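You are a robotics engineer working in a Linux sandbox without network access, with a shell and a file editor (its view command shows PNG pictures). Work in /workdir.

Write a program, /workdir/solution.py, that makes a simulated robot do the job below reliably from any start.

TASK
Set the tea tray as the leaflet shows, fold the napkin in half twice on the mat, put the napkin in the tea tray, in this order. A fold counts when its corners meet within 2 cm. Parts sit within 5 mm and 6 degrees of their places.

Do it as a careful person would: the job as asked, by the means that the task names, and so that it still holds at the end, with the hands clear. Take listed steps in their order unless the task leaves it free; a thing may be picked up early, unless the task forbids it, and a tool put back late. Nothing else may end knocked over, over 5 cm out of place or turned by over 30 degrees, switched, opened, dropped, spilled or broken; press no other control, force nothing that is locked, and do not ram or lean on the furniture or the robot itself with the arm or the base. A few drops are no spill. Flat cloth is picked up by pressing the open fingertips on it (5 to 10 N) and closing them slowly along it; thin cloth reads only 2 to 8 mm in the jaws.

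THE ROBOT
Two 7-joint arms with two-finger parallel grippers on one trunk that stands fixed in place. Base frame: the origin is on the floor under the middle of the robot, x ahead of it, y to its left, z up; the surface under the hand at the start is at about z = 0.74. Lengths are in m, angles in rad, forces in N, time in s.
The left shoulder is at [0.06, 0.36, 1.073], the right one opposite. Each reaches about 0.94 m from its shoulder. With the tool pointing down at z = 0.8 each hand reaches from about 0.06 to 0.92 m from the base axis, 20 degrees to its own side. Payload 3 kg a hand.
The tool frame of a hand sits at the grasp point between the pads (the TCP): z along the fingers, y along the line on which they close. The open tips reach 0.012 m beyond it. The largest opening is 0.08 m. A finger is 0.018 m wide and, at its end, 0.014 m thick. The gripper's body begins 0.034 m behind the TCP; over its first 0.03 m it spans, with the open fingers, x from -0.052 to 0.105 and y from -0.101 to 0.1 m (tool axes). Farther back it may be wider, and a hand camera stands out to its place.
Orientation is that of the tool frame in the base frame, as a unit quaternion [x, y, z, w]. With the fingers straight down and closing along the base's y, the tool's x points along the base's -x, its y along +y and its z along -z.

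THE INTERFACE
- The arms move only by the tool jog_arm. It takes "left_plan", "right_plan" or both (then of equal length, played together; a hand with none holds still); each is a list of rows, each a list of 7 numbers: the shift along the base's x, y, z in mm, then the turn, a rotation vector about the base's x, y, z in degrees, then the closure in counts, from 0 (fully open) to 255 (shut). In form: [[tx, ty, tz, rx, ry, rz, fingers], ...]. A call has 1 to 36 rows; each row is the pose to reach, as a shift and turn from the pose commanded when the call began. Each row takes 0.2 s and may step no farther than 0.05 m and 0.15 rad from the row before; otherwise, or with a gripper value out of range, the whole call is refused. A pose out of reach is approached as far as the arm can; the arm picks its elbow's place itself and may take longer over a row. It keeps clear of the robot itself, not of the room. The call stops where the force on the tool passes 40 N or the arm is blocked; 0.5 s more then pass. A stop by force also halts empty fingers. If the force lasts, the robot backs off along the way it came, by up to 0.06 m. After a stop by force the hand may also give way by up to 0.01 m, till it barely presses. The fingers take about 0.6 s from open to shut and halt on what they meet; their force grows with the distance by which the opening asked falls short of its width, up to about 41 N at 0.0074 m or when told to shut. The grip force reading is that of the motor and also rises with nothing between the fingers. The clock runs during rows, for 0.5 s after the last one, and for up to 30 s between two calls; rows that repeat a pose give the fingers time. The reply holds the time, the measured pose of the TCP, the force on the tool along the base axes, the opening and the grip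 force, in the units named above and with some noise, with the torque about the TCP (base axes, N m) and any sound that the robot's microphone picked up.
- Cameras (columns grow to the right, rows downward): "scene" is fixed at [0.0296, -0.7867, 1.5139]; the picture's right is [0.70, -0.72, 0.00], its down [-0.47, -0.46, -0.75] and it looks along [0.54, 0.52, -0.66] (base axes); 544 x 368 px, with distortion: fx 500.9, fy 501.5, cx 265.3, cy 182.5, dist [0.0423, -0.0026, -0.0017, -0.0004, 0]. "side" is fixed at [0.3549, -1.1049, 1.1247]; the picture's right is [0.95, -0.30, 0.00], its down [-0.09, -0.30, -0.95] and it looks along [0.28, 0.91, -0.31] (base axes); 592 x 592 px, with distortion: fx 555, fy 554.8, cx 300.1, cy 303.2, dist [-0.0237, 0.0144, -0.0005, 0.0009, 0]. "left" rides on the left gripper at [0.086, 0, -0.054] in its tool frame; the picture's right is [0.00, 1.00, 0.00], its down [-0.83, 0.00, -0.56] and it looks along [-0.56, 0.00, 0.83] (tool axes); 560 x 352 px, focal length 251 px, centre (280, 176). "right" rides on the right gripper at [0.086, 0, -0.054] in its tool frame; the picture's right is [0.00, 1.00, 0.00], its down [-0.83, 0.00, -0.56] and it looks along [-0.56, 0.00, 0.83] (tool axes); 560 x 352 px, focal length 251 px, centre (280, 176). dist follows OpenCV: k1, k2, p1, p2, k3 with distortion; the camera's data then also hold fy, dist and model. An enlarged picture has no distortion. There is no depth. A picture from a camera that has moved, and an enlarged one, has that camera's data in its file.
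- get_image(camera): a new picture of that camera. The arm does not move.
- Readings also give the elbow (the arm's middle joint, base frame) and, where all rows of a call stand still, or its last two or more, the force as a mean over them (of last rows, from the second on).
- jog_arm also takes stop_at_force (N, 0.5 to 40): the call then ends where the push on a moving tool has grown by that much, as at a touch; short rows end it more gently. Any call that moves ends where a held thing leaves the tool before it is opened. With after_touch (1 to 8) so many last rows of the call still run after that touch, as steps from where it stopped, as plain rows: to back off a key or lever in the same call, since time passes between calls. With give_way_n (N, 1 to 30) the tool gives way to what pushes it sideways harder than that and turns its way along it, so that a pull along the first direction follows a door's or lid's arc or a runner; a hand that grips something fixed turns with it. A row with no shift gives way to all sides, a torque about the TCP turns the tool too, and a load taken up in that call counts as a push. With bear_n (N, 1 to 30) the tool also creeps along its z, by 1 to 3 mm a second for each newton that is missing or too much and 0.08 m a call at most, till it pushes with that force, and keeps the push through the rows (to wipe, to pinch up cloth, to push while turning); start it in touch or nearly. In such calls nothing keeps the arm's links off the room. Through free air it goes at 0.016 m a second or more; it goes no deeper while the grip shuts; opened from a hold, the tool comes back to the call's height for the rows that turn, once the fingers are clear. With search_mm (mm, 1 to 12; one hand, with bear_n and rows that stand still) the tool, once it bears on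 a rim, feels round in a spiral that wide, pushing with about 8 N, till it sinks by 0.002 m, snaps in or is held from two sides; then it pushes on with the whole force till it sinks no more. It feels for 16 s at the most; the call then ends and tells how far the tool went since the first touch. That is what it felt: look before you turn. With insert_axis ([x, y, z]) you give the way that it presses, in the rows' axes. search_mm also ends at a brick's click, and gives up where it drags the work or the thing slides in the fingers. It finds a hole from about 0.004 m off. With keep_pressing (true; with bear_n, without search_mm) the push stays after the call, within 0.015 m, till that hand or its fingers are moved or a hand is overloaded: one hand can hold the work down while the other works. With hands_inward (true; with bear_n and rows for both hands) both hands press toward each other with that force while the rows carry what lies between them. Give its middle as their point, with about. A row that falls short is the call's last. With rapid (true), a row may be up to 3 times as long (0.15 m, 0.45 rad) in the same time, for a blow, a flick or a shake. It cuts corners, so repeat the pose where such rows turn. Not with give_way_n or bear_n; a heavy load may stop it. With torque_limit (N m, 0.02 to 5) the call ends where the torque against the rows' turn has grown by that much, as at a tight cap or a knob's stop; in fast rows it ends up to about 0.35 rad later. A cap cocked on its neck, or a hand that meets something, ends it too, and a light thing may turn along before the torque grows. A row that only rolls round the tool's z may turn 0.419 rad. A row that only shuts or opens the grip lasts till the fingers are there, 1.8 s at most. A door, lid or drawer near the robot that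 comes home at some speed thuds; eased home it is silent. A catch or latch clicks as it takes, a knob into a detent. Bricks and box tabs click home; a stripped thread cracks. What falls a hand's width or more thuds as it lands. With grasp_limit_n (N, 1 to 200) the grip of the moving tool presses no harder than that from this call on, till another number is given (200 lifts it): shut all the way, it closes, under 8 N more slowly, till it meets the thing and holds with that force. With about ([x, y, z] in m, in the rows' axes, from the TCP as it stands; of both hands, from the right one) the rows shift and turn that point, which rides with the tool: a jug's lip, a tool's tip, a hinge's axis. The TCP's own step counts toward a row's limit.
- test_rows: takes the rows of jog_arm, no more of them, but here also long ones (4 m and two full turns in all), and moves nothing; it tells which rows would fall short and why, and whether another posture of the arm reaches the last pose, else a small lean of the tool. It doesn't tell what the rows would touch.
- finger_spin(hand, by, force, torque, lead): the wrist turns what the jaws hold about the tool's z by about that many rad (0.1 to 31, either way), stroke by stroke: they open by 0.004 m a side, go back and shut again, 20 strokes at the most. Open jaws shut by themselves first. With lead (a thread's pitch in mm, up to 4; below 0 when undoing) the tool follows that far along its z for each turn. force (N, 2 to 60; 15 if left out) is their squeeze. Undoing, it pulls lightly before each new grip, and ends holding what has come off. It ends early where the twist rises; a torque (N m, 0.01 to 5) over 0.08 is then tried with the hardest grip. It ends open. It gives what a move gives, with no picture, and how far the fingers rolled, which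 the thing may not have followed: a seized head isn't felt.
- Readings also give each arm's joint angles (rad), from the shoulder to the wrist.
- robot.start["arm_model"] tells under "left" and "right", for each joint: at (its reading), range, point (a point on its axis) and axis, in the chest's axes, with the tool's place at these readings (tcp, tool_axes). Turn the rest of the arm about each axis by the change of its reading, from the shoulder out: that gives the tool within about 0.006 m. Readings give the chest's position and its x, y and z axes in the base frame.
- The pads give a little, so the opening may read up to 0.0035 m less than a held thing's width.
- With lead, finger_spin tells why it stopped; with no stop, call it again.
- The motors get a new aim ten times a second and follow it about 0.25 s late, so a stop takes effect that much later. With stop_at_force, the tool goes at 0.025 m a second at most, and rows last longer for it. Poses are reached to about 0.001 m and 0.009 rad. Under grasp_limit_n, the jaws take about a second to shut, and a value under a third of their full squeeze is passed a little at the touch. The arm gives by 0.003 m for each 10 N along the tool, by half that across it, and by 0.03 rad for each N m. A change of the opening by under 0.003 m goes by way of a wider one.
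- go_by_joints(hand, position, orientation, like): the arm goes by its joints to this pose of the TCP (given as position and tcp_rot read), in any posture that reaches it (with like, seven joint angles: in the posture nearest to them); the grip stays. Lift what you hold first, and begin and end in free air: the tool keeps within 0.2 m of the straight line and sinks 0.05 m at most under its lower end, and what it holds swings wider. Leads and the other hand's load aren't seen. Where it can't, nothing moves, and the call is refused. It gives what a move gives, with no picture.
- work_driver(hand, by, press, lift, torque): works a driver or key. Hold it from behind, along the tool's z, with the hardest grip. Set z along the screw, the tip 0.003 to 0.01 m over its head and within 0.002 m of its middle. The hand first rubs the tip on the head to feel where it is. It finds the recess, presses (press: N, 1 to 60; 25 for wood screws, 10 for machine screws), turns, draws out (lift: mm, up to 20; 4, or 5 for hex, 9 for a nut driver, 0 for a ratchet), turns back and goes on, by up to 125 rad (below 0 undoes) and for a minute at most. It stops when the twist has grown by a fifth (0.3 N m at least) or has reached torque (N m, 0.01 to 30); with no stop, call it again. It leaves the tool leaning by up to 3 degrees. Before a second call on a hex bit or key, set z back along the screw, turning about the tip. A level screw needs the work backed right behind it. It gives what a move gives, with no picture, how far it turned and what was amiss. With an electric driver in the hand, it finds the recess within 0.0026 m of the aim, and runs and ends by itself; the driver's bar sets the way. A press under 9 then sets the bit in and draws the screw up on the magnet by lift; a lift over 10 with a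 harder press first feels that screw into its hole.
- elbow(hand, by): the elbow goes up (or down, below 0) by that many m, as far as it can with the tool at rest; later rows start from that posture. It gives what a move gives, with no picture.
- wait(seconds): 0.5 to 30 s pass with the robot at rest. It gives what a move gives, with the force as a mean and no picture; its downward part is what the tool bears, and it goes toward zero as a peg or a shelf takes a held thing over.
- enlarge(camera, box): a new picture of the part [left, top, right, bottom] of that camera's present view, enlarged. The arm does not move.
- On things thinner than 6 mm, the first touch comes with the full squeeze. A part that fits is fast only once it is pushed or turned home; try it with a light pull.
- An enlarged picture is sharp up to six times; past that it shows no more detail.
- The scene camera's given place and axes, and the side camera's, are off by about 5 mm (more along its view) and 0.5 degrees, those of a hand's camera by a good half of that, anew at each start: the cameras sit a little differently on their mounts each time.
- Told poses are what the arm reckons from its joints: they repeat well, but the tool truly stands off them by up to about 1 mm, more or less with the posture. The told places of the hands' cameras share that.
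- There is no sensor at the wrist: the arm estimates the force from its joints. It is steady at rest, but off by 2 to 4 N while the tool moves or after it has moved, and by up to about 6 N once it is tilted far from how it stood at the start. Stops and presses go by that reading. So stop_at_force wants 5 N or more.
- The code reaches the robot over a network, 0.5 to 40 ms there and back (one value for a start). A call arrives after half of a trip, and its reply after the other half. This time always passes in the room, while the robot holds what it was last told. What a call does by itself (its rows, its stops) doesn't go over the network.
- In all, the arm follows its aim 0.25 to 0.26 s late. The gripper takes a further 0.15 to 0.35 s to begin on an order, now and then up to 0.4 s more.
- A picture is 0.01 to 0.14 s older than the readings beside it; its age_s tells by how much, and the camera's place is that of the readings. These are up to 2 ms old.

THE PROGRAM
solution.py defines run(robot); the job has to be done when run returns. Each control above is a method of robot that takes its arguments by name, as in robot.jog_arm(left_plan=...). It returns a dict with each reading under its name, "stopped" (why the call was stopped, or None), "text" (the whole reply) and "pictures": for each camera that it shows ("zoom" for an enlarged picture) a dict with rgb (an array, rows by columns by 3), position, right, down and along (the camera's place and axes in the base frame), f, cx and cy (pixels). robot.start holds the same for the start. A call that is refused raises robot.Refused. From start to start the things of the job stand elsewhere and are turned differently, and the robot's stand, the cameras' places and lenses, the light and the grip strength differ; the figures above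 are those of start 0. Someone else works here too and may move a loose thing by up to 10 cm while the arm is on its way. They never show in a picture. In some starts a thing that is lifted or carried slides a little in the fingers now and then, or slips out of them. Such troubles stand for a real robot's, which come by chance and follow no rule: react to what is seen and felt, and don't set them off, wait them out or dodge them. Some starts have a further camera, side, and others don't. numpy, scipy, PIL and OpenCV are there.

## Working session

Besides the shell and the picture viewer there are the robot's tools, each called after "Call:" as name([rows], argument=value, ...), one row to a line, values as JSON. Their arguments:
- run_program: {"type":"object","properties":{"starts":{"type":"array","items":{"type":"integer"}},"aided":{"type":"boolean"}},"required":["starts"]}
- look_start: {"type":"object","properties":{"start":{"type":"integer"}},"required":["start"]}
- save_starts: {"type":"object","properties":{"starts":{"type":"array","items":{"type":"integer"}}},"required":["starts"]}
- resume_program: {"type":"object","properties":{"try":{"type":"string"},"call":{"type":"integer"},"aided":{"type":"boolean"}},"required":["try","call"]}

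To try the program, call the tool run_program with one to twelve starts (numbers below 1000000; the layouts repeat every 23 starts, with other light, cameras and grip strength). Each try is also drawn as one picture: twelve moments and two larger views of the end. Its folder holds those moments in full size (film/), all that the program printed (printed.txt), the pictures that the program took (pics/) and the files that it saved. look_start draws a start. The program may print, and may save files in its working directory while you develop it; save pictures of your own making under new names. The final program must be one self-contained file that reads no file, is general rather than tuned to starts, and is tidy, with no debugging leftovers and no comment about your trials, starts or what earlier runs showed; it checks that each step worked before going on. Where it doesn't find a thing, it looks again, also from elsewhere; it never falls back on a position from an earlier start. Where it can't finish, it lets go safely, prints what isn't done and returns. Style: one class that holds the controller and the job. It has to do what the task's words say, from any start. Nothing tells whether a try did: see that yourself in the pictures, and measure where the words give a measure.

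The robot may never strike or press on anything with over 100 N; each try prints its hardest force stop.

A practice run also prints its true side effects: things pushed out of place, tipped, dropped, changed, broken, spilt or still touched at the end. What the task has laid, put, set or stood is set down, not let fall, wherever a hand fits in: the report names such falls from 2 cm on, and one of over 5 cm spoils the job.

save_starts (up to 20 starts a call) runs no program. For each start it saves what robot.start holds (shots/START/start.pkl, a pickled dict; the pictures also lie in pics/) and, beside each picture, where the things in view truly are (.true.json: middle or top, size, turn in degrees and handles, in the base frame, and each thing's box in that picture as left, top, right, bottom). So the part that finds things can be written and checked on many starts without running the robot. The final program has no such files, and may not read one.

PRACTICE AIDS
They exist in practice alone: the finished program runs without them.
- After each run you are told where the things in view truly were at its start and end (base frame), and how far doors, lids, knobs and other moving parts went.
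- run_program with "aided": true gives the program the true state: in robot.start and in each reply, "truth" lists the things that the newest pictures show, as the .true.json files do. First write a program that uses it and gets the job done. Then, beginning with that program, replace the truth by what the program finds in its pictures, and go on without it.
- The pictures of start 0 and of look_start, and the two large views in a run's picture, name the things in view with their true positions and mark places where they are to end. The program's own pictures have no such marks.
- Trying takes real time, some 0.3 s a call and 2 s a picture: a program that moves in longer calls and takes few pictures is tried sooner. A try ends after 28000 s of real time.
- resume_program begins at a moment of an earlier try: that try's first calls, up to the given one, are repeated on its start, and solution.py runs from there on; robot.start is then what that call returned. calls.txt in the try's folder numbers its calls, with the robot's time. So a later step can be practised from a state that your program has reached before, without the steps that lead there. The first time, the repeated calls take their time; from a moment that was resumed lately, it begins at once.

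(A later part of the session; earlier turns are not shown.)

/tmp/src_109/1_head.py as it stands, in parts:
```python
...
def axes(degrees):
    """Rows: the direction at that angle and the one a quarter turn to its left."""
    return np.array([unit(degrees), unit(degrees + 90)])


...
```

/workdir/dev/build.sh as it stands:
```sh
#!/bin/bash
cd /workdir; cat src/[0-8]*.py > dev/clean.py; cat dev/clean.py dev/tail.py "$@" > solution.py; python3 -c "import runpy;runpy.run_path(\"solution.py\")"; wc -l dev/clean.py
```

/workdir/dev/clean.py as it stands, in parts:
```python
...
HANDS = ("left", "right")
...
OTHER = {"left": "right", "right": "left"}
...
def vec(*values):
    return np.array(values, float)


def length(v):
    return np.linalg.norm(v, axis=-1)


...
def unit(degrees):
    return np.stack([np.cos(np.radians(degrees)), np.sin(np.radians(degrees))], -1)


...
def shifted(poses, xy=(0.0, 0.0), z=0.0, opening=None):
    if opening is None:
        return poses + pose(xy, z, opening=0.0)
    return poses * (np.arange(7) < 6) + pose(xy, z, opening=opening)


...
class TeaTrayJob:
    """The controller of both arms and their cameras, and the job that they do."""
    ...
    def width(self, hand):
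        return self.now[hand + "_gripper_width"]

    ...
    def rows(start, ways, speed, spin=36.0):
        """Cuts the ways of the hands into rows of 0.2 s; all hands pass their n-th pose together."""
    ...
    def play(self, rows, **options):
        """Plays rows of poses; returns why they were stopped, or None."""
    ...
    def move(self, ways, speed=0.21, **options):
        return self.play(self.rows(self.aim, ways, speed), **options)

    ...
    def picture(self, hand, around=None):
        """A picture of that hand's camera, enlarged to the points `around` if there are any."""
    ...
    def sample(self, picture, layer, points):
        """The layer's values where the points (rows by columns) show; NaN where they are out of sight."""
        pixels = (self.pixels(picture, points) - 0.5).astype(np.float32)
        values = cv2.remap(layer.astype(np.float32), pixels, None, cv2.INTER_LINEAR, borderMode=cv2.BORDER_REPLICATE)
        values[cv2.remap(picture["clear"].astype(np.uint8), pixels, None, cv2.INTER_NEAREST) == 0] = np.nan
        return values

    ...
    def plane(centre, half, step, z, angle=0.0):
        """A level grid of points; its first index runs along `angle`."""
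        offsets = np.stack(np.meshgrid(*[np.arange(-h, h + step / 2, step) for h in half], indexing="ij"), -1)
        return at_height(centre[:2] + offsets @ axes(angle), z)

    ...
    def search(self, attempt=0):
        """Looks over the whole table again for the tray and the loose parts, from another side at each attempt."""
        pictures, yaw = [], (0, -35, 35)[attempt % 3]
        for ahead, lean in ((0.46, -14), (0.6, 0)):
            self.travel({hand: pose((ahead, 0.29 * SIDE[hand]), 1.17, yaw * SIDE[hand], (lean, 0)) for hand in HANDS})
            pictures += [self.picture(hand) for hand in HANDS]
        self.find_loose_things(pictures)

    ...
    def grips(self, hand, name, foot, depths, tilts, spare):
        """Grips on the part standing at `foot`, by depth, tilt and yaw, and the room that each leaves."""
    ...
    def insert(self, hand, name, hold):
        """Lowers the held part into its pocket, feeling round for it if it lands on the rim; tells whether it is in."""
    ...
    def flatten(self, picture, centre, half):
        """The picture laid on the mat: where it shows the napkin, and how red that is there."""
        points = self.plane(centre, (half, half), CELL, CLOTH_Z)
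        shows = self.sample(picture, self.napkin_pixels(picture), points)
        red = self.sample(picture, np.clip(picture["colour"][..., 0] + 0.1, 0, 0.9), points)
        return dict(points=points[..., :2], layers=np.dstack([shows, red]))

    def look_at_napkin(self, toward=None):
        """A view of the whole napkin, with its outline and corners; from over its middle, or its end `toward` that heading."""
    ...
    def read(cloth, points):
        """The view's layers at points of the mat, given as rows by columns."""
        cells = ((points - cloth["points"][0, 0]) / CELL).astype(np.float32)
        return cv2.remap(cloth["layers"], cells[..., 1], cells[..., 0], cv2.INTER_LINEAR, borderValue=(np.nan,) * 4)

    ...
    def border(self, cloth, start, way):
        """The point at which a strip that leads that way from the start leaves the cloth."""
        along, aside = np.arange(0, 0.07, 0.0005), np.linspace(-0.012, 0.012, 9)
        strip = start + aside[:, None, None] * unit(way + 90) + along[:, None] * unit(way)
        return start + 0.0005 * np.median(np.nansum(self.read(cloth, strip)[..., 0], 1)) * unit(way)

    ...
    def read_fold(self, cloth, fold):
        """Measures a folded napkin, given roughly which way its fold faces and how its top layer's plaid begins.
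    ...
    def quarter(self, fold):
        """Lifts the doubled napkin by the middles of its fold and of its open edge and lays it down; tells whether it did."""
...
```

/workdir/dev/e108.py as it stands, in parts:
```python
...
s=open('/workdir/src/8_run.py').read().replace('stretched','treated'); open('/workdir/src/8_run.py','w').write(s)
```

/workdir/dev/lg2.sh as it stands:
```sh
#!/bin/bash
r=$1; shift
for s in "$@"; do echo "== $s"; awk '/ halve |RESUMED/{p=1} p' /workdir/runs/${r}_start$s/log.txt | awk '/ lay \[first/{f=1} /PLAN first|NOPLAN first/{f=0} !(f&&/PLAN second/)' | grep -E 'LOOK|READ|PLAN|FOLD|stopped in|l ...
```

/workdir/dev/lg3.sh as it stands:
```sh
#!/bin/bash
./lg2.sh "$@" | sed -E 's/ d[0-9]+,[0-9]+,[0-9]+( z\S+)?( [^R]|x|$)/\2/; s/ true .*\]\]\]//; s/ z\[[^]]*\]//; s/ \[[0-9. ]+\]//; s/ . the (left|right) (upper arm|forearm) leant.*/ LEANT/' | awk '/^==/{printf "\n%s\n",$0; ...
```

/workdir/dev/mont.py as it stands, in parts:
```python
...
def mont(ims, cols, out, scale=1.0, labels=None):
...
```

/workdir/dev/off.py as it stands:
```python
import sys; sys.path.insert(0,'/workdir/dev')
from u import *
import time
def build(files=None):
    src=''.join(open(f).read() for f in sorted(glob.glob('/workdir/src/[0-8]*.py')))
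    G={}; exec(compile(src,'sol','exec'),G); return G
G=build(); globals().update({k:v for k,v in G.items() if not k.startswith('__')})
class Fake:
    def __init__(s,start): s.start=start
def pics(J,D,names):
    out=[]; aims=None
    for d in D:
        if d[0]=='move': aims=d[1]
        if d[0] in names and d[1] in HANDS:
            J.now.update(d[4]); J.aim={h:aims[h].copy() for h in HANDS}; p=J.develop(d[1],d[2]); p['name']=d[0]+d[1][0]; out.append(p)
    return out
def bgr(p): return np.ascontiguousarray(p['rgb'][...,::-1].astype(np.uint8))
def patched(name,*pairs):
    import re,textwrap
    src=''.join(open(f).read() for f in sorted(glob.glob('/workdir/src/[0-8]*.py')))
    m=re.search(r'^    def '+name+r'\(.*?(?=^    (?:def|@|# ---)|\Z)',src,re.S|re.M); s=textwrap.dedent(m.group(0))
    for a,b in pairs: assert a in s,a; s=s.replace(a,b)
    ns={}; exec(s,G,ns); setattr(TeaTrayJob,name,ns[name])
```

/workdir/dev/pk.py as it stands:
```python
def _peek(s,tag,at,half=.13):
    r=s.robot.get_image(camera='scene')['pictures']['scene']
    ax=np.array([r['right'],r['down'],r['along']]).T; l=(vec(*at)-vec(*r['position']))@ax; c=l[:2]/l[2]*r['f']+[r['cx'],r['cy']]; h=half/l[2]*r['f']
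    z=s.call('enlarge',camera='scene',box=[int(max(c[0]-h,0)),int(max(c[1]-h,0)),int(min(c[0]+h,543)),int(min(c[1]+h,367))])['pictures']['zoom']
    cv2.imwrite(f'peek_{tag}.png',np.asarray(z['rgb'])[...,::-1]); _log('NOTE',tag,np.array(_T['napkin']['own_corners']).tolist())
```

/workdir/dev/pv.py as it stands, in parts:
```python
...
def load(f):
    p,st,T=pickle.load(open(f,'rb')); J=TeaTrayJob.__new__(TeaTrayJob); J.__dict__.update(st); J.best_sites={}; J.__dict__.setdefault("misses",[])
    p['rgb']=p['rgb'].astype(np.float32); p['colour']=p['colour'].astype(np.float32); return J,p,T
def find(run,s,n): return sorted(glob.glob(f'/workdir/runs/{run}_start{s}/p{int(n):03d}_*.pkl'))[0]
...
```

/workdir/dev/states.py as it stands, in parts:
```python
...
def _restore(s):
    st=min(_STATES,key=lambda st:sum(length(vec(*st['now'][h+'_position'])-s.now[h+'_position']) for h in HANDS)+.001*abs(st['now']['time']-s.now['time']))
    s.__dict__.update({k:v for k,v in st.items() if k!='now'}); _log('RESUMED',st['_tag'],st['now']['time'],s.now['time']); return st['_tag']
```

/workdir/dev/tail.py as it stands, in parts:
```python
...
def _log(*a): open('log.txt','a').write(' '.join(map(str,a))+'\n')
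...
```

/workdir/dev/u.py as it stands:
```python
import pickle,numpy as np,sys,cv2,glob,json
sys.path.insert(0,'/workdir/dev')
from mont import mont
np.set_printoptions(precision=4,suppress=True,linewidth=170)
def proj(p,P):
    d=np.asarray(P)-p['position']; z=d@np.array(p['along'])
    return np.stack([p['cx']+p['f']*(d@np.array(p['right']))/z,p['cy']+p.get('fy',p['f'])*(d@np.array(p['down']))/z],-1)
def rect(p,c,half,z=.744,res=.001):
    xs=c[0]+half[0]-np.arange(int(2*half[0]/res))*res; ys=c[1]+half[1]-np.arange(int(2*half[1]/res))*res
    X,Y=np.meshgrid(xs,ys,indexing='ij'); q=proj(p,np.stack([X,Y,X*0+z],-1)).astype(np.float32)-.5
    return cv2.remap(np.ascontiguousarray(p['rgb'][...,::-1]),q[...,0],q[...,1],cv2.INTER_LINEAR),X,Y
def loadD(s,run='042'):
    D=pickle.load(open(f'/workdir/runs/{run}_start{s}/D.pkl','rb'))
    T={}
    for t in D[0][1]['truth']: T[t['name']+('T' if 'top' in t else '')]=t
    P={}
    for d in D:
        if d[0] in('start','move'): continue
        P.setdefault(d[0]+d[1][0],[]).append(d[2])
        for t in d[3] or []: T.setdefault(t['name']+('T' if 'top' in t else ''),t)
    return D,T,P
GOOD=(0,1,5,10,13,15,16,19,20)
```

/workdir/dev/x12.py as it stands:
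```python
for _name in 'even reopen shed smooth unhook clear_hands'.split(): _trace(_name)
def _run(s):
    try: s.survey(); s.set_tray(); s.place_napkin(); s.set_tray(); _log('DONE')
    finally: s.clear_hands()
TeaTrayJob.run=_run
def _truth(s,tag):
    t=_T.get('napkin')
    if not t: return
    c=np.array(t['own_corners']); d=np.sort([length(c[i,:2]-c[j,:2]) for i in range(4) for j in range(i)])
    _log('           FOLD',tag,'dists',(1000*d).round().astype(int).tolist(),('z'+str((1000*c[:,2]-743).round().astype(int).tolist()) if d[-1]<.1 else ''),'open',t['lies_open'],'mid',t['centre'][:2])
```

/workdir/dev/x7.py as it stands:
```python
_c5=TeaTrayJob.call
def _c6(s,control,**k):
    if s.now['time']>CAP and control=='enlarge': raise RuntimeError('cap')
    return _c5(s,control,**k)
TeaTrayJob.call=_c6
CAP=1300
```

```bash
cd /workdir/dev; cat mkres.py; cat tail.py | head -80; ls x*.py | tr '\n' ' '
```

```text
import sys,pickle,glob,base64,zlib
S=[]
for a in sys.argv[1:]:
    run,s,n=a.split(':'); fs=sorted(glob.glob(f'/workdir/runs/{run}_start{s}/p*look.pkl'))
    f=fs[int(n)] if n.startswith('-') else glob.glob(f'/workdir/runs/{run}_start{s}/p{int(n):03d}_*.pkl')[0]
    p,st,T=pickle.load(open(f,'rb')); st['_tag']=a; g=glob.glob(f.rsplit('/',1)[0]+'/fold'+f.split('/p')[-1][:3]+'.pkl'); st['_fold']=pickle.load(open(g[0],'rb')) if g else None
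    S.append(st); print(f'{run}_start{s}',st['_calls'],st['now']['time'])
open('/workdir/dev/states.py','w').write('''
import base64,zlib
_STATES=pickle.loads(zlib.decompress(base64.b64decode(%r)))
def _restore(s):
    st=min(_STATES,key=lambda st:sum(length(vec(*st['now'][h+'_position'])-s.now[h+'_position']) for h in HANDS)+.001*abs(st['now']['time']-s.now['time']))
    s.__dict__.update({k:v for k,v in st.items() if k!='now'}); _log('RESUMED',st['_tag'],st['now']['time'],s.now['time']); return st['_tag']
'''%base64.b64encode(zlib.compress(pickle.dumps(S))))


# ======== development tail
import pickle, traceback, time as _time
np.set_printoptions(precision=4,suppress=True,linewidth=200)
def _log(*a): open('log.txt','a').write(' '.join(map(str,a))+'\n')
def _fmt(v):
    if isinstance(v,np.ndarray): return str(np.round(v,4).tolist()) if v.size<=10 else f'<{v.shape}>'
    if isinstance(v,dict): return f"<fold {v['facing']:.0f}>" if 'facing' in v else f"<plan {v['done']}>" if 'ways' in v else '<pic>' if 'rgb' in v else '<cloth>' if 'layers' in v else '{'+', '.join(f'{k}:{_fmt(x)}' for k,x in v.items())+'}'
    if isinstance(v,(list,tuple)): return '['+', '.join(map(_fmt,v[:8]))+']'
    if isinstance(v,(float,np.floating)): return f'{v:.4f}'
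    return str(v)
_depth=[0]; _T={}; _n=[0]; _stack=[]
def _trace(name):
    f=getattr(TeaTrayJob,name)
    def g(s,*a,**k):
        _log(f"{s.now['time']:6.1f} #{getattr(s,'_calls',0)} "+'  '*_depth[0]+name,_fmt(a),_fmt(k) if k else ''); _depth[0]+=1; _stack.append(name)
        try: r=f(s,*a,**k)
        finally: _depth[0]-=1; _stack.pop()
        if r is not None: _log('        '+'  '*_depth[0]+'-> '+name,_fmt(r))
        return r
    setattr(TeaTrayJob,name,g)
_call=TeaTrayJob.call
def _call2(s,control,**k):
    r=_call(s,control,**k); s._calls=getattr(s,'_calls',0)+1
    for t in r.get('truth') or []: _T[t['name']+('T' if 'top' in t else '')]=t
    hs=[h for h in HANDS if h+'_plan' in k]
    if control=='jog_arm':
        extra=[l for l in r['text'].split('\n') if not l.startswith(('time','left_','right_','chest','stops so far')) and 'joints allow' not in l and 'hardest press' not in l and 'head pan' not in l and l.strip()]
        if extra or 'bear_n' in k or 'grasp_limit_n' in k:
            _log('          '+'  '*_depth[0]+'.',' '.join(f"{h[0]}{s.now[h+'_position']} F{s.now[h+'_force']} w{s.width(h)} g{s.now[h+'_finger_force']}" for h in hs),' / '.join('touch' if 'as much as' in e else e[:200] for e in extra))
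    return r
TeaTrayJob.call=_call2
_pic=TeaTrayJob.picture
def _pic2(s,hand,around=None):
    p=_pic(s,hand,around); _n[0]+=1
    name=f"p{_n[0]:03d}_{'_'.join(_stack[-2:])}"
    st={k:v for k,v in s.__dict__.items() if k not in('robot','now','best_sites')}; st['now']={k:v for k,v in s.now.items() if k not in('pictures','truth','arm_model')}
    pickle.dump((dict(p,rgb=p['rgb'].astype(np.uint8),colour=p['colour'].astype(np.float16)),st,dict(_T)),open(name+'.pkl','wb'))
    t=_T.get('napkin'); _log('          '+'  '*_depth[0]+'pic',name,hand,(f"open {t['lies_open']} {t['own_corners']}" if t and CLOTH_LOG else ''))
    return p
TeaTrayJob.picture=_pic2
CLOTH_LOG=False
for _name in 'survey set_tray seat search look_at_tray tray_is_set pick put insert release'.split(): _trace(_name)
def run(robot):
    job=TeaTrayJob(robot)
    try: job.run()
    except Exception as e: _log(''.join(l for l in traceback.format_tb(e.__traceback__) if ', in g\n' not in l)[-900:],repr(e)); print(repr(e))
    _log('END',job.now['time'],'cpu',round(_time.process_time(),1),_fmt(job.parts),_fmt(job.tray))
x1.py x10.py x11.py x12.py x13.py x14.py x2.py x20.py x21.py x22.py x23.py x24.py x25.py x26.py x27.py x28.py x3.py x30.py x31.py x32.py x33.py x34.py x35.py x4.py x5.py x6.py x7.py x8.py x9.py 
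```

```bash
cd /workdir/dev; for s in 46 47 48 50 51 57; do echo == $s; grep -E "lay \[second|LOOK p" ../runs/109_start$s/log.txt | grep -B1 -m1 "lay \[second" | cut -c1-110; done; cat x35.py; cat pk.py
```

```text
== 46
 499.1 #259   LOOK p58 area 0.52 0.73 0.95 0.97 0.95 [166 332 168 330] [373 368]
 499.1 #259   lay [second, <cloth>, [[0, [[0.5486, -0.0328, 74.1591], [0.5894, 0.1063, -105.8409]]]]] 
== 47
 593.5 #280   LOOK p54 area 0.51 0.98 0.93 0.93 0.72 [175 333 166 326] [370 372]
 593.5 #280   lay [second, <cloth>, [[0, [[0.63, 0.0423, -46.547], [0.7324, -0.063, -226.547]]]]] 
== 48
1168.1 #514   LOOK p101 area 0.52 0.90 0.96 0.83 0.97 [166 332 164 331] [369 372]
1168.1 #514   lay [second, <cloth>, [[0, [[0.7503, 0.0287, 227.16], [0.6507, -0.0811, 47.16]]]]] 
== 50
 864.8 #380   LOOK p71 area 0.51 0.86 0.96 0.87 0.68 [167 332 166 318] [364 367]
 864.8 #380   lay [second, <cloth>, [[0, [[0.6332, 0.0485, -45.3312], [0.7342, -0.0544, -225.3312]]]]] 
== 51
 637.0 #313   LOOK p68 area 0.51 0.89 0.98 0.94 0.95 [167 332 167 333] [373 371]
 637.0 #313   lay [second, <cloth>, [[0, [[0.6355, -0.0389, 45.0133], [0.7374, 0.0616, -134.9867]]]]] 
== 57
 638.6 #322   LOOK p63 area 0.52 0.81 0.95 0.97 0.93 [167 335 165 328] [374 367]
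 638.6 #322   lay [second, <cloth>, [[0, [[0.5015, -0.0715, 74.6071], [0.5428, 0.0698, -105.3929]]]]] 
def _run(s):
    tag=_restore(s); s.halve()
TeaTrayJob.run=_run
CAP=470
def _peek(s,tag,at,half=.13):
    r=s.robot.get_image(camera='scene')['pictures']['scene']
    ax=np.array([r['right'],r['down'],r['along']]).T; l=(vec(*at)-vec(*r['position']))@ax; c=l[:2]/l[2]*r['f']+[r['cx'],r['cy']]; h=half/l[2]*r['f']
    z=s.call('enlarge',camera='scene',box=[int(max(c[0]-h,0)),int(max(c[1]-h,0)),int(min(c[0]+h,543)),int(min(c[1]+h,367))])['pictures']['zoom']
    cv2.imwrite(f'peek_{tag}.png',np.asarray(z['rgb'])[...,::-1]); _log('NOTE',tag,np.array(_T['napkin']['own_corners']).tolist())
```

```bash
cd /workdir/dev; ./lg3.sh 109 51 57 47 | cut -c1-3500
```

```text
== 51
 halve|237 .26 (- - - -) rope:1.4|277 .26 (.65 .78 .66 -) rope:0.2|317 .35 (.68 .81 .63 .64) sheet:1.9|362 .48 (.78 - - .93) sheet:0.6|398 .66 (.80 .69 - .91) square:3.7|441 .66 (.53 .73 - .78) square:2.9|484 .75 (.78 .68 .65 .95)x S|507 .87 (.93 .66 - .94) S|529 .94 (.97 .91 - .97) unhook S|541 .93 (.96 .92 .65 .94) unhook S|561 1.01 (.93 .88 .74 .91) S|579 1.01 (.92 .92 .91 .94) first:1.0|623 .52 d4,6,336 [-2,2;-1,1;0,0] w [4,4] S|637 .51 d1,5,332 [-1,4;-6,3;0,0] w [2,2] second:0.5|713 .26 [-1,0;-1,-2;-1,-1] w [2,7] est9 T[[0,2;1,2;-2,-2;5,9] stow drag:1.0|749 .26 [0,-3;-1,-3;-6,0] w [8,-1] est6 T[[-9,6;-7,6;-4,7;-7,6] drag:4.8|779 .26 [-1,-4;-2,-5;-4,-1] w [-16,6] est10 T[[-6,0;-3,0;-2,-3;-4,0] NOPLAN drag [0.584,0.3292,-149.7135]|783 .26 [-1,-3;-2,-4;-4,-1] w [-12,4] est9 T[[-5,0;-2,1;-1,-2;-3,1] NOPLAN drag [0.5817,0.327,-150.9693]|787 .26 [-1,-3;-2,-4;-4,-1] w [-14,5] est9 T[[-5,1;-2,2;-1,-1;-3,2] NOPLAN drag [0.5812,0.3269,-150.781]|791 .26 [-1,-3;-2,-4;-4,-1] w [-13,5] est9 T[[-4,0;-2,1;-1,-2;-3,1] NOPLAN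 drag [0.5817,0.3269,-150.8204]|795 .26 [-1,-3;-2,-5;-4,-1] w [-12,5] est9 T[[-5,1;-2,2;-1,-1;-3,1] reopen|797 .26 [-1,-3;-2,-4;-3,-2] w [-18,6] est10 T[[-3,2;0,3;1,0;-1,3] S|816 .24 (.96 .83 .92 -) rope:-0.2 halve|858 .33 (- - .56 -) triangle:0.0|896 .36 (- .62 - -) triangle:0.0|938 .35 (- - .82 -) rope:0.2|972 .25 (- - .51 -) triangle:0.0|1013 .46 (- .86 .65 -) S|1030 .54 (- .67 - -) sheet:1.5|1115 .52 (- - - .79) triangle:0.0|1158 .46 (- - - .80) S|1174 .58 (.57 - - -) sheet:2.5|1214 .70 (.96 - .57 -) S|1237 .81 (.84 .69 - .79)xxxx S|1255 .90 (.92 .68 - .79) S|1273 .95 (.95 .92 - .98) unhookx S|1287 .99 (.85 .90 .53 .97) S||
== 57
 halve|194 .28 (.86 .50 - -) rope:-0.0|233 .44 (- - .58 .90) triangle:0.0|276 .43 (- - .87 -) S|290 .56 (- .95 .85 .85) sheet:0.1|359 .68 (- .68 .66 .61) square:6.7 Fl|406 .86 (.55 .74 - -) S|428 .90 (.84 .60 .94 .85) S|444 .95 (.96 .63 .96 .93) unhookxxx S|466 .94 (.96 .57 .92 .89) unhook S|479 .92 (- .88 .95 -) square:1.4|534 .93 (.63 .93 .96 -) S|552 .94 (.74 .92 .96 .72) S|568 .99 (.76 .94 .98 .66) first:0.2|615 .52 d4,10,336 [1,6;1,7;1,1] w [7,6] S|628 .52 d9,15,335 [-2,14;-9,13;0,-1] w [6,-2] S|638 .52 d5,9,335 [-3,4;-7,3;0,-1] w [-1,-1] second:0.1|686 .26 [1,-4;-1,-8;0,-4] w [4,12] est13 T[[4,-4;-3,-4;1,1;14,9] stow drag:0.8|720 .28 [-2,-4;-6,-26;-9,-23] w [5,8] est29 T[[-4,-26;-12,-17;1,2;7,-22] S|733 .27 [-1,-4;-4,-25;-9,-21] w [6,7] est27 T[[-3,-25;-12,-16;2,1;7,-22] S|746 .27 [-2,-4;-9,-19;-10,-15] w [8,8] est23 T[[7,-12;-8,-5;2,3;9,-12] S|755 .26 [-2,-4;-5,-9;-9,-5] w [8,9] est18 T[[12,0;-3,7;3,6;22,-4] S|765 .26 [0,-4;-8,-6;-8,-2] w [9,9] est17 T[[15,3;1,9;4,9;25,-1]DONE||
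== 47
 halve|187 .30 (- .91 - .58) rope:-0.0|230 .35 (- - .67 -) rope:0.7|272 .34 (- .66 .98 -) rope:-0.3|310 .45 (.63 .96 - -) rope:-0.3|367 .47 (- .97 - -) triangle:0.0|403 .46 (- .94 - -) S|418 .59 (.73 .90 .78 -) sheet:0.4|460 .86 (- .88 .49 .96)x S|478 .83 (- .91 .80 .98)xxxx S|492 .93 (- .85 .83 .92) unhook S|506 .95 (.85 .87 .85 .92) S|525 1.00 (.85 .94 .89 .97) first:0.9|567 .52 d8,8,337 [-1,0;-1,1;-1,0] w [3,-2] S|581 .51 d8,11,336 [-1,1;-3,1;-5,-1] w [5,-1] S|593 .51 d9,13,336 [0,1;-9,0;-6,-1] w [2,-3] second:-0.0|634 .28 [-3,6;-11,6;-14,0] w [12,11] est27 T[[-13,16;-16,19;1,-1;30,17] S|644 .28 [-1,6;-4,6;-5,0] w [12,20] est27 T[[-2,15;-7,17;1,-1;41,16] S|654 .28 [-5,10;-13,9;-13,-1] w [15,8] est25 T[[-14,19;-14,19;1,-2;29,19] S|663 .28 [-2,9;-6,9;-5,0] w [10,15] est25 T[[-5,19;-6,19;1,-2;37,19] drag:0.0|690 .28 [-5,3;-14,2;-15,-1] w [2,4] est20 T[[-16,1;-14,14;2,-1;21,-4] S|700 .27 [-1,2;-3,2;-4,0] w [6,13] est18 T[[-3,1;-3,13;1,-2;33,-4] stow drag:1.2|735 .29 [-9,5;-20,-10;-19,-15] w [9,16] est38 T[[-16,-4;-17,11;1,-1;11,-17] S|744 .29 [-9,6;-20,-8;-19,-13] w [7,18] est39 T[[-17,-4;-17,12;0,-1;10,-16] S|756 .29 [-8,5;-20,-7;-19,-12] w [12,15] est36 T[[-18,-3;-19,12;-1,-1;10,-15] S|774 .28 [-8,5;-18,3;-15,-2] w [9,16] est30 T[[-14,0;-14,14;-1,0;19,-6] S|788 .27 [-5,4;-10,1;-7,-3] w [10,14] est22 T[[-5,-2;-6,18;1,0;25,-5] S|798 .28 [-5,2;-12,2;-13,-1] w [12,15] est28 T[[-8,1;-14,15;1,0;22,-3] reopen|799 .27 [-5,2;-12,2;-14,0] w [11,12] est26 T[[-7,2;-13,15;2,1;23,-2] S|813 .28 (.69 .83 .78 .56) rope:1.5 halve|861 .31 (- - .77 -) rope:0-|899 .29 (.53 .77 .95 -) NOPLAN sheet 1 rope:-0.2|954 .35 (- .58 .62 -) rope:1.4|984 .22 (- - .56 .65) rope:1.4|1024 - (- .86 - -) rope:0.0|1061 .41 (.82 .83 .74 -) rope:0.1|1117 .21 (- - - -) rope:1.4|1156 .19 (- - .50 -) rope:1.4|1198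 .29 (.83 .86 - -) rope:0.1|1246 .42 (- .94 .63 -) NOPLAN sheet 1 triangle:0.0 -> pinch False||
```

```bash
cd /workdir/dev; python3 mkres.py 109:46:58; cat > x40.py <<'EOF'
_p0=TeaTrayJob.pinch
_k=[0]
def _look_up(s,hand,tag):
    for dz in (0.016,0.015):
        s.move({h:[shifted(s.aim[h],z=dz)] for h in HANDS},0.05)
        p=s.picture(hand); _log('NOTE',tag,'pic',_n[0],'w',s.width(hand),s.width(OTHER[hand]),s.aim[hand].round(4).tolist())
    s.move({h:[shifted(s.aim[h],z=-0.031)] for h in HANDS},0.05)
_rg=TeaTrayJob.regrip
def _rg2(s,hand):
    _look_up(s,hand,'before'); _rg(s,hand); _look_up(s,hand,'after')
TeaTrayJob.regrip=_rg2
def _p1(s,grips,force):
    r=_p0(s,grips,force)
    for h,g in grips.items():
        if g['layers']==2 and r: _look_up(s,h,'final')
    return r
TeaTrayJob.pinch=_p1
def _run(s):
    tag=_restore(s); fold=s._fold
    if s.quarter(fold): s.read_fold(s.look_at_napkin(toward=fold['facing']+225),fold)
TeaTrayJob.run=_run
CAP=700
EOF
cd ..; dev/build.sh dev/c1.py dev/x12.py dev/x7.py dev/states.py dev/x40.py
```

```text
109_start46 259 499.1
1998 dev/clean.py
```

Call:
resume_program(try="109_start46", call=259, aided=true)

```text
start 46: the program ran to its end; ended at 559 s after 28 calls; force stops 0; side effects: none; picture: runs/110_start46/film.png
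truly, at the start (base frame, m): tea tray middle [0.597, -0.429, 0.751], turned 28.0 degrees; tea caddy middle [0.768, 0.355, 0.776], turned -107.0 degrees; sugar tin middle [0.587, 0.372, 0.767], turned 173.0 degrees; milk powder tin middle [0.488, 0.379, 0.765], turned 177.0 degrees; enamel cup middle [0.672, 0.409, 0.771], turned 69.0 degrees; napkin middle [0.58, 0.03, 0.762], its own corners [[0.534, 0.124, 0.744], [0.552, 0.016, 0.744], [0.627, 0.014, 0.773], [0.614, 0.112, 0.747]], 24% lying open; mat top [0.57, 0.045, 0.743], turned -90.0 degrees; tea tray top [0.564, -0.446, 0.746], turned 28.0 degrees; tea tray leaflet middle [0.925, -0.056, 0.873], turned -87.0 degrees
truly, at the end (base frame, m): tea tray middle [0.597, -0.429, 0.751], turned 28.0 degrees; tea caddy middle [0.646, -0.292, 0.782], turned -108.0 degrees; sugar tin middle [0.676, -0.351, 0.773], turned 173.0 degrees; milk powder tin middle [0.706, -0.405, 0.771], turned -145.0 degrees; enamel cup middle [0.736, -0.465, 0.777], turned 107.0 degrees; napkin middle [0.608, -0.062, 0.748], its own corners [[0.678, 0.009, 0.744], [0.683, 0.038, 0.744], [0.681, 0.029, 0.745], [0.672, 0.01, 0.743]], 27% lying open; mat top [0.57, 0.045, 0.743], turned -90.0 degrees; tea tray top [0.564, -0.446, 0.746], turned 28.0 degrees; tea tray leaflet middle [0.925, -0.056, 0.873], turned -87.0 degrees
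```

```bash
cd /workdir/dev; grep -E "NOTE|READ|regrip|PLAN| g[0-9]" ../runs/110_start46/log.txt | cut -c1-200; cat pv.py; ls ../runs/110_start46/*.pkl
```

```text
           READ [[-4, 3], [-5, 1], [0, -2]] w [-2, 4] [0.98 0.98]  true [[[-6, 3], [0, -5]], [[0, -5], [-1, 1]]]
                . l[0.5635, 0.0117, 0.7569] F[-0.2, -0.2, 2.7] w0.0 g29.1 touch
                . l[0.5613, 0.0051, 0.757] F[0.7, 1.1, 4.3] w0.0 g28.7 
           READ [[-6, 5], [-13, 3], [-2, -2]] w [-4, 0] [0.98 0.98]  true [[[-7, 5], [0, -5]], [[-2, -7], [0, 1]]]
           PLAN second cost 0.12 site [0.5563, -0.0649, 194.7834] r [ 0.552 -0.034] 74>105 t4 L12 l [0.592 0.107] -106>-75 t16 L16
                . r[0.5513, -0.0309, 0.757] F[-1.7, -0.6, 0.0] w0.0441 g0.0 touch
                . l[0.5921, 0.1072, 0.7586] F[0.3, 0.8, 2.5] w0.0441 g0.2 touch
                . l[0.5925, 0.1069, 0.7584] F[-1.1, 0.1, 8.1] w0.0027 g37.1 r[0.5523, -0.0301, 0.757] F[-4.3, -0.6, 8.4] w0.008 g16.9 
NOTE final pic 5 w 0.0027 0.0053 [0.5925, 0.1069, 0.7884, -105.8436, -4.2198, -15.5808, 0.0]
NOTE final pic 6 w 0.0027 0.0053 [0.5925, 0.1069, 0.8034, -105.8436, -4.2198, -15.5808, 0.0]
           READ [[-2, 0], [-1, -8], [0, -7]] w [10, 20] [0.95 0.99] est21 true [[], [[9, 20], [-1, -8], [3, 0], [15, 18]]]
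import sys; sys.path.insert(0,'/workdir/dev')
from off import *
def load(f):
    p,st,T=pickle.load(open(f,'rb')); J=TeaTrayJob.__new__(TeaTrayJob); J.__dict__.update(st); J.best_sites={}; J.__dict__.setdefault("misses",[])
    p['rgb']=p['rgb'].astype(np.float32); p['colour']=p['colour'].astype(np.float32); return J,p,T
def find(run,s,n): return sorted(glob.glob(f'/workdir/runs/{run}_start{s}/p{int(n):03d}_*.pkl'))[0]
def draw(J,p,cloth,t=None,half=(.25,.28),res=.0012,c=None):
    if c is None: c=(cloth['inside'].min(0)+cloth['inside'].max(0))/2
    P=J.plane(c,half,res,.745)[::-1,::-1]; im=np.ascontiguousarray(np.nan_to_num(J.sample(p,p['rgb'],P))[...,::-1].astype(np.uint8))
    Q=lambda q: tuple(np.round(((P[0,0,:2]-np.array(q[:2]))/res)[::-1]).astype(int).tolist())
    if cloth:
        m=(J.read(cloth,P[...,:2])[...,0]>.5).astype(np.uint8); cv2.drawContours(im,cv2.findContours(m,0,1)[0],-1,(160,160,0),1)
        for tip,d in cloth['tips']: cv2.line(im,Q(tip),Q(tip-.012*d),(255,0,255),1)
        for k in cloth['corners']:
            for e in k['edges']:
                cv2.line(im,Q(k['at']),Q(k['at']+.03*e),(0,255,0),1)
            cv2.putText(im,f"{k['score']:.2f}"+''.join('WR'[int(b>0)] for b in k['begins']),Q(k['at']+[.012,.02]),0,.42,(0,255,0),1)
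    if t:
        for q in t['own_corners']: cv2.circle(im,Q(q),6,(0,255,255),1)
    return im,Q
if __name__=='__main__':
    run,cols,scale=sys.argv[1],int(sys.argv[2]),float(sys.argv[3]); ims=[];lab=[]
    for a in sys.argv[4:]:
        s,ns=a.split(':')
        for n in ns.split(','):
            f=find(run,s,n); J,p,T=load(f); im=bgr(p); im[~p['clear']]=im[~p['clear']]*.6+[60,0,0]
            ims.append(cv2.resize(im,None,fx=min(560/im.shape[1],352/im.shape[0]),fy=min(560/im.shape[1],352/im.shape[0]))); lab.append(s+' '+f.split('/')[-1][1:-4])
    mont(ims,cols,'/workdir/dev/a.png',scale,lab)
../runs/110_start46/fold001.pkl
../runs/110_start46/fold002.pkl
../runs/110_start46/fold007.pkl
../runs/110_start46/p001_quarter_look.pkl
../runs/110_start46/p002_quarter_look.pkl
../runs/110_start46/p003_quarter_lay.pkl
../runs/110_start46/p004_quarter_lay.pkl
../runs/110_start46/p005_quarter_lay.pkl
../runs/110_start46/p006_quarter_lay.pkl
../runs/110_start46/p007_look.pkl
```

```bash
cd /workdir/dev; python3 pv.py 110 2 1.0 46:3,4,5,6
```

```text
(no output)
```

View /workdir/dev/a.png

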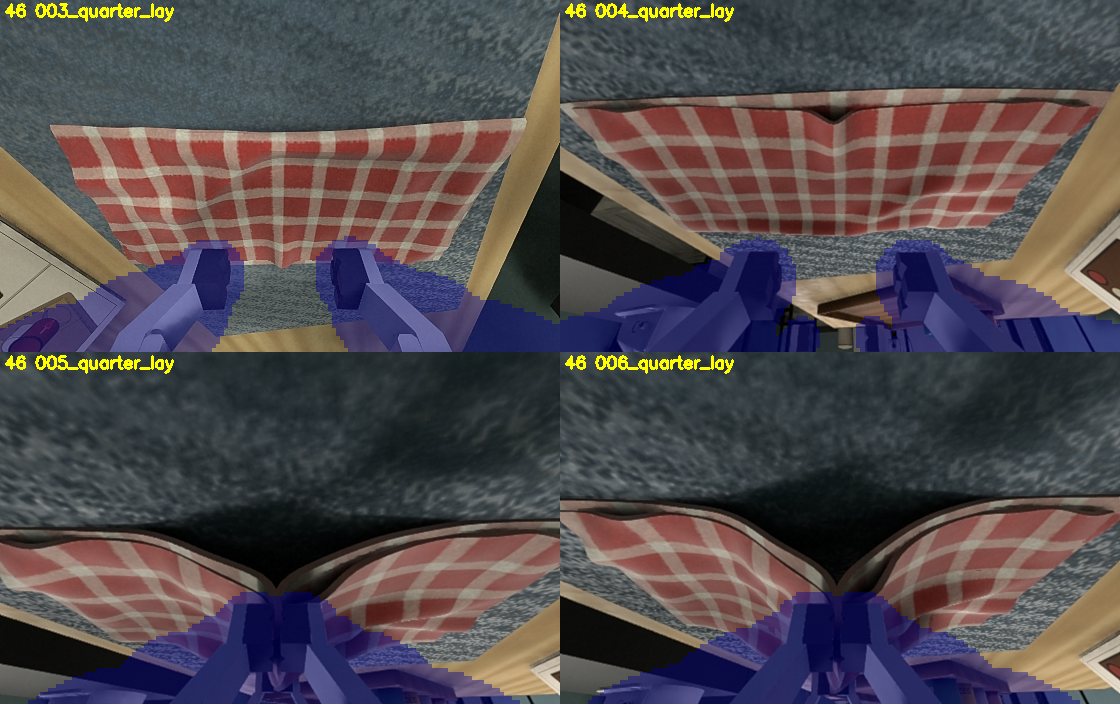

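```bash
cd /workdir/dev; cat > q1.py <<'EOF'
from pv import *
for n in (2,4,5,6,7):
    J,p,T=load(find(110,46,n)); C=np.array(T['napkin']['own_corners'])
    if n==2: fr=axes(74.16+180); o=np.array([.5925,.1069])
    print(n,(1000*np.c_[(C[:,:2]-o)@fr.T,C[:,2]-.743]).round().astype(int).tolist(), [(1000*(J.aim[h][:2]-o)@fr.T).round(1).tolist() for h in HANDS])
EOF
python3 q1.py
cat > opn.py <<'EOF'
import re,glob,sys,numpy as np
for r in sys.argv[1:]:
    out=[]
    for d in sorted(glob.glob(f'/workdir/runs/{r}_*')):
        L=open(d+'/log.txt').read().split('\n'); t0=None; n=0; t1=None; t70=None; ns=0
        for l in L:
            m=re.match(r'\s*([\d.]+) #\d+ +(\w+)(.*)',l)
            if not m: continue
            t=float(m[1])
            if m[2]=='halve' and t0 is None: t0=t
            if t0 is None: continue
            if m[2]=='LOOK' and t70 is None and float(m[3].split()[2])>.8: t70=t
            if m[2]=='lay' and m[3].startswith(' [first'): t1=t; break
        if t0: out.append(f"{d.split('start')[1]}:{(t70 or np.nan)-t0:.0f}/{(t1 or np.nan)-t0:.0f}")
    print(r,' '.join(out))
EOF
python3 opn.py 058 061 062 080 098 100 109; grep -n "CORNER_DEPTH =" /tmp/src_*/1_head.py
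```

```text
2 [[-2, -174, 1], [-8, 164, 1], [-1, 154, 3], [0, -165, 2]] [[85.3, 4.7], [453.7, 1.4]]
4 [[-2, -174, 1], [-8, 164, 1], [-1, 154, 3], [0, -165, 2]] [[0.0, -0.2], [146.8, -0.8]]
5 [[-8, -146, 1], [-14, 144, 1], [-6, 138, 2], [-3, -141, 2]] [[0.0, 0.0], [143.6, -1.9]]
6 [[-10, -137, 1], [-15, 139, 1], [-6, 132, 3], [-5, -132, 2]] [[0.0, 0.0], [143.6, -1.9]]
7 [[71, 109, 1], [42, 106, 1], [51, 106, 2], [72, 103, 0]] [[78.2, 91.9], [453.7, 1.4]]
058 
061 0:nan/nan 1:147/176 10:nan/nan 13:nan/nan 17:nan/nan 19:nan/nan 20:nan/nan 21:nan/nan 3:nan/nan 6:nan/nan 7:158/194 9:nan/nan
062 0:272/287 1:300/363 10:206/252 13:147/147 17:131/164 19:148/163 20:118/168 21:311/416 3:130/143 6:92/306 7:nan/nan 9:424/424
080 23:158/226 24:231/246 25:252/nan 26:125/265 28:255/322 30:157/522 32:189/261 33:435/592 36:392/492 40:239/563 42:44/335
098 0:258/nan 1:146/802 13:437/nan 17:142/254 2:270/500 21:279/515 3:127/232 4:533/670 5:251/265 8:131/174 9:126/191
100 46:332/517 49:255/300 52:327/352 54:131/551 55:120/181 56:949/nan 58:322/364 63:287/819 65:73/233
109 46:146/228 47:276/342 48:638/805 50:535/606 51:276/348 54:264/477 57:216/378 59:228/893 60:238/372 63:526/676 66:228/319 67:131/247
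/tmp/src_109/1_head.py:72:CORNER_DEPTH = 0.058
```

```bash
cd /workdir/dev; cat > x41.py <<'EOF'
_site=[None]; _j=[0]
_co=TeaTrayJob.carry_out
def _co2(s,name,cloth,plan):
    _site[0]=plan['site']; return _co(s,name,cloth,plan)
TeaTrayJob.carry_out=_co2
def _note(s,tag):
    _j[0]+=1; mid=(s.aim['left'][:3]+s.aim['right'][:3])/2; _peek(s,f'{_j[0]:02d}',(mid[0],mid[1],(mid[2]+.74)/2),.17)
    C=np.array(_T['napkin']['own_corners']); fr=axes(_site[0][2]); f=lambda P:(1000*np.c_[(P[:,:2]-_site[0][:2])@fr.T,P[:,2]-.743]).round().astype(int).tolist()
    _log('AT',tag,f(C),'hands',f(np.array([s.aim[h][:3] for h in HANDS])),[s.width(h) for h in HANDS],[s.now[h+'_force'] for h in HANDS])
def _draw(s,rows,back):
    z=rows['left'][:,2]; n=len(z); top=int(np.flatnonzero(z>z.max()-.001)[-1])
    cuts=[0,top+1]+[int(top+1+(n-top-1)*k/5) for k in range(1,6)]
    for a,b in zip(cuts,cuts[1:]):
        s.play({h:o[a:b] for h,o in rows.items()}); _note(s,b)
    return True
TeaTrayJob.draw=_draw
def _run(s):
    tag=_restore(s); fold=s._fold
    if s.quarter(fold): _note(s,'end'); s.read_fold(s.look_at_napkin(toward=fold['facing']+225),fold)
TeaTrayJob.run=_run
CAP=700
EOF
cd ..; dev/build.sh dev/c1.py dev/x12.py dev/x7.py dev/states.py dev/pk.py dev/x41.py
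```

```text
1998 dev/clean.py
```

Call:
resume_program(try="109_start46", call=259, aided=true)

```text
start 46: the program ran to its end; ended at 611 s after 53 calls; force stops 0; side effects: none; picture: runs/111_start46/film.png
truly, at the start (base frame, m): tea tray middle [0.597, -0.429, 0.751], turned 28.0 degrees; tea caddy middle [0.768, 0.355, 0.776], turned -107.0 degrees; sugar tin middle [0.587, 0.372, 0.767], turned 173.0 degrees; milk powder tin middle [0.488, 0.379, 0.765], turned 177.0 degrees; enamel cup middle [0.672, 0.409, 0.771], turned 69.0 degrees; napkin middle [0.58, 0.03, 0.762], its own corners [[0.534, 0.124, 0.744], [0.552, 0.016, 0.744], [0.627, 0.014, 0.773], [0.614, 0.112, 0.747]], 24% lying open; mat top [0.57, 0.045, 0.743], turned -90.0 degrees; tea tray top [0.564, -0.446, 0.746], turned 28.0 degrees; tea tray leaflet middle [0.925, -0.056, 0.873], turned -87.0 degrees
truly, at the end (base frame, m): tea tray middle [0.597, -0.429, 0.751], turned 28.0 degrees; tea caddy middle [0.646, -0.292, 0.782], turned -108.0 degrees; sugar tin middle [0.676, -0.351, 0.773], turned 173.0 degrees; milk powder tin middle [0.706, -0.405, 0.771], turned -145.0 degrees; enamel cup middle [0.736, -0.465, 0.777], turned 107.0 degrees; napkin middle [0.574, 0.048, 0.747], its own corners [[0.443, 0.155, 0.744], [0.741, 0.075, 0.746], [0.717, 0.132, 0.744], [0.466, 0.153, 0.744]], 47% lying open; mat top [0.57, 0.045, 0.743], turned -90.0 degrees; tea tray top [0.564, -0.446, 0.746], turned 28.0 degrees
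```

```bash
cd /workdir/dev; grep -E "^AT|READ|regrip|PLAN| g[0-9]" ../runs/111_start46/log.txt | cut -c1-220; cat > pm.py <<'EOF'
import sys,glob,cv2; sys.path.insert(0,'/workdir/dev')
from off import *
fs=sorted(glob.glob(f'/workdir/runs/{sys.argv[1]}_start*/peek_*.png'))
mont([cv2.resize(cv2.imread(f),(400,400)) for f in fs],4,'/workdir/dev/a.png',1.0,[f[-6:-4] for f in fs])
EOF
python3 pm.py 111
```

```text
           READ [[-4, 3], [-6, 1], [0, -2]] w [-2, 5] [0.98 0.98]  true [[[-6, 3], [-1, -5]], [[0, -5], [0, 1]]]
           PLAN second cost 0.12 site [0.5563, -0.0649, 194.7834] r [ 0.55  -0.033] 75>105 t4 L12 l [0.591 0.105] -105>-75 t16 L16
                . r[0.5494, -0.0307, 0.7572] F[-2.1, -1.1, -1.3] w0.0437 g0.1 touch
                . l[0.5867, 0.0944, 0.7594] F[0.5, -0.2, 2.3] w0.0441 g0.1 touch
                . l[0.5874, 0.0945, 0.7589] F[1.1, -0.4, 7.1] w0.0019 g33.7 r[0.5504, -0.0293, 0.757] F[-1.8, -1.6, 6.7] w0.0015 g36.9 
 518.3 #269       regrip [left] 
                  . l[0.585, 0.0854, 0.7594] F[0.5, 0.5, 1.8] w0.0023 g37.4 
                . l[0.5871, 0.0943, 0.7592] F[1.1, 0.5, 2.6] w0.0483 g0.2 touch
                . l[0.5874, 0.0943, 0.7589] F[1.8, 0.9, 8.3] w0.0023 g37.0 
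 541.0 #281       regrip [left] 
                  . l[0.5851, 0.086, 0.7589] F[1.0, 0.1, 1.2] w0.0023 g34.8 
                . l[0.5865, 0.0949, 0.7595] F[-1.2, 1.5, 1.8] w0.0426 g0.8 touch
                . l[0.5882, 0.0946, 0.759] F[-1.4, 0.4, 9.0] w0.0023 g36.9 
 568.0 #293       regrip [left] 
                  . l[0.5837, 0.0865, 0.7593] F[-0.5, 0.0, 1.0] w0.0023 g36.9 
           READ [[-33, 34], [0, 16], [1, -18]] w [-35, 15] [0.97 0.98]  true [[[-6, 38], [-30, -15]], [[5, -20], [1, 3]]]
                . l[0.6745, 0.0605, 0.7575] F[0.1, 0.3, 2.1] w0.0 g29.0 touch
                . l[0.6969, 0.0843, 0.757] F[-1.6, -1.9, 5.5] w0.0 g28.5 
           READ noneTraceback (most recent call last):
  File "/workdir/dev/pm.py", line 4, in <module>
    mont([cv2.resize(cv2.imread(f),(400,400)) for f in fs],4,'/workdir/dev/a.png',1.0,[f[-6:-4] for f in fs])
    ~~~~^^^^^^^^^^^^^^^^^^^^^^^^^^^^^^^^^^^^^^^^^^^^^^^^^^^^^^^^^^^^^^^^^^^^^^^^^^^^^^^^^^^^^^^^^^^^^^^^^^^^^
  File "/workdir/dev/mont.py", line 5, in mont
    h=max(i.shape[0] for i in ims); w=max(i.shape[1] for i in ims)
ValueError: max() iterable argument is empty
```

View /workdir/dev/a.png

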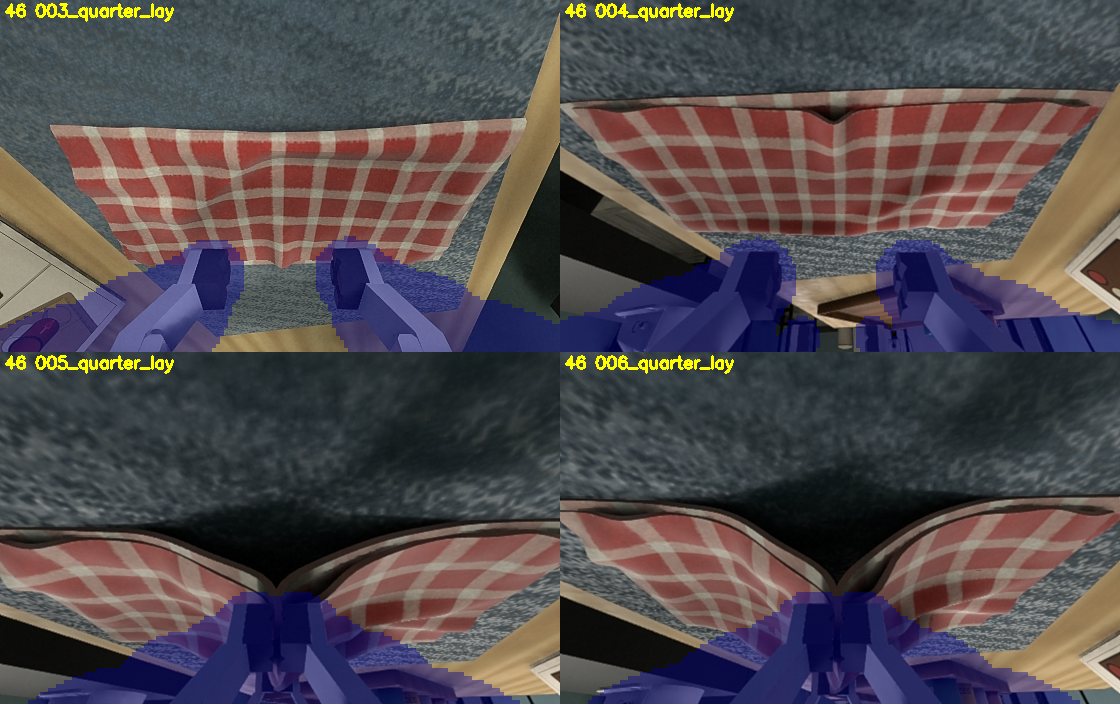

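```bash
cd /workdir/dev; cat > q2.py <<'EOF'
from pv import *
import re
ims=[];lab=[]
def one(run,s):
    d=f'/workdir/runs/{run}_start{s}'; L=open(d+'/log.txt').read().split('\n')
    for i,l in enumerate(L):
        m=re.search(r'PLAN second cost \S+ site \[.*?\] (\w) \[(.*?)\] (\S+)>\S+ t(\S+) L\S+ (\w) \[(.*?)\] (\S+)>\S+ t(\S+)',l)
        if not m: continue
        pics=[re.search(r'pic p(\d+)_\S+ (\w+)',k) for k in L[i:i+12]]; pics=[p for p in pics if p][:2]
        if len(pics)<2: continue
        J,p,T=load(find(run,s,pics[1][1])); at=vec(*map(float,m[6].split())); yaw=float(m[7])
        near=J.flatten(p,at,.2); b=J.border(near,at+.02*unit(yaw),yaw+180)
        t=[re.search(m[5]+r'\[(\S+), (\S+), ',k) for k in L[i:i+16] if 'touch' in k]; t=[x for x in t if x]
        tcp=vec(float(t[0][1]),float(t[0][2])) if t else at
        P=J.plane(at,(.03,.045),.0003,.745,yaw); im=np.ascontiguousarray(np.nan_to_num(J.sample(p,p['rgb'],P))[...,::-1].astype(np.uint8))
        mk=(J.read(near,P[...,:2])[...,0]>.5).astype(np.uint8); cv2.drawContours(im,cv2.findContours(mk,1,1)[0],-1,(255,255,0),1)
        for q,c in((b,(0,255,0)),(tcp,(0,255,255)),(at,(255,0,0))):
            k=np.unravel_index(length(P[...,:2]-q).argmin(),P.shape[:2]); cv2.circle(im,(int(k[1]),int(k[0])),4,c,-1)
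        ims.append(im); lab.append(f'{run}/{s} t{m[8]} {1000*(b-at)@unit(yaw):.0f}')
for run,ss in (('110',[46]),('111',[46]),('109',[46,47,48,50,51,54,57,60,66,67]),('100',[52,55,58,65])):
    for s in ss: one(run,s)
mont(ims,4,'/workdir/dev/a.png',1.0,lab)
EOF
python3 q2.py
```

```text
(no output)
```

View /workdir/dev/a.png

```text
read_image /workdir/dev/a.png failed: ret.returncode=1, ret.stderr=b'convert: the picture is 1204x5025 pixels; each side may be at most 4096\n'
```

```bash
cd /workdir/dev; sed -i "s/        if len(pics)<2: continue/        if len(pics)<2 or len(lab) and lab[-1].startswith(f'{run}\/{s} ') and lab[-2].startswith(f'{run}\/{s} '): continue/; s/mont(ims,4,/mont(ims,5,/" q2.py; python3 q2.py; python3 -c "
import cv2;print(cv2.imread('a.png').shape)"; grep -c "PLAN second" ../runs/109_start46/log.txt
```

```text
(1206, 1505, 3)
25
```

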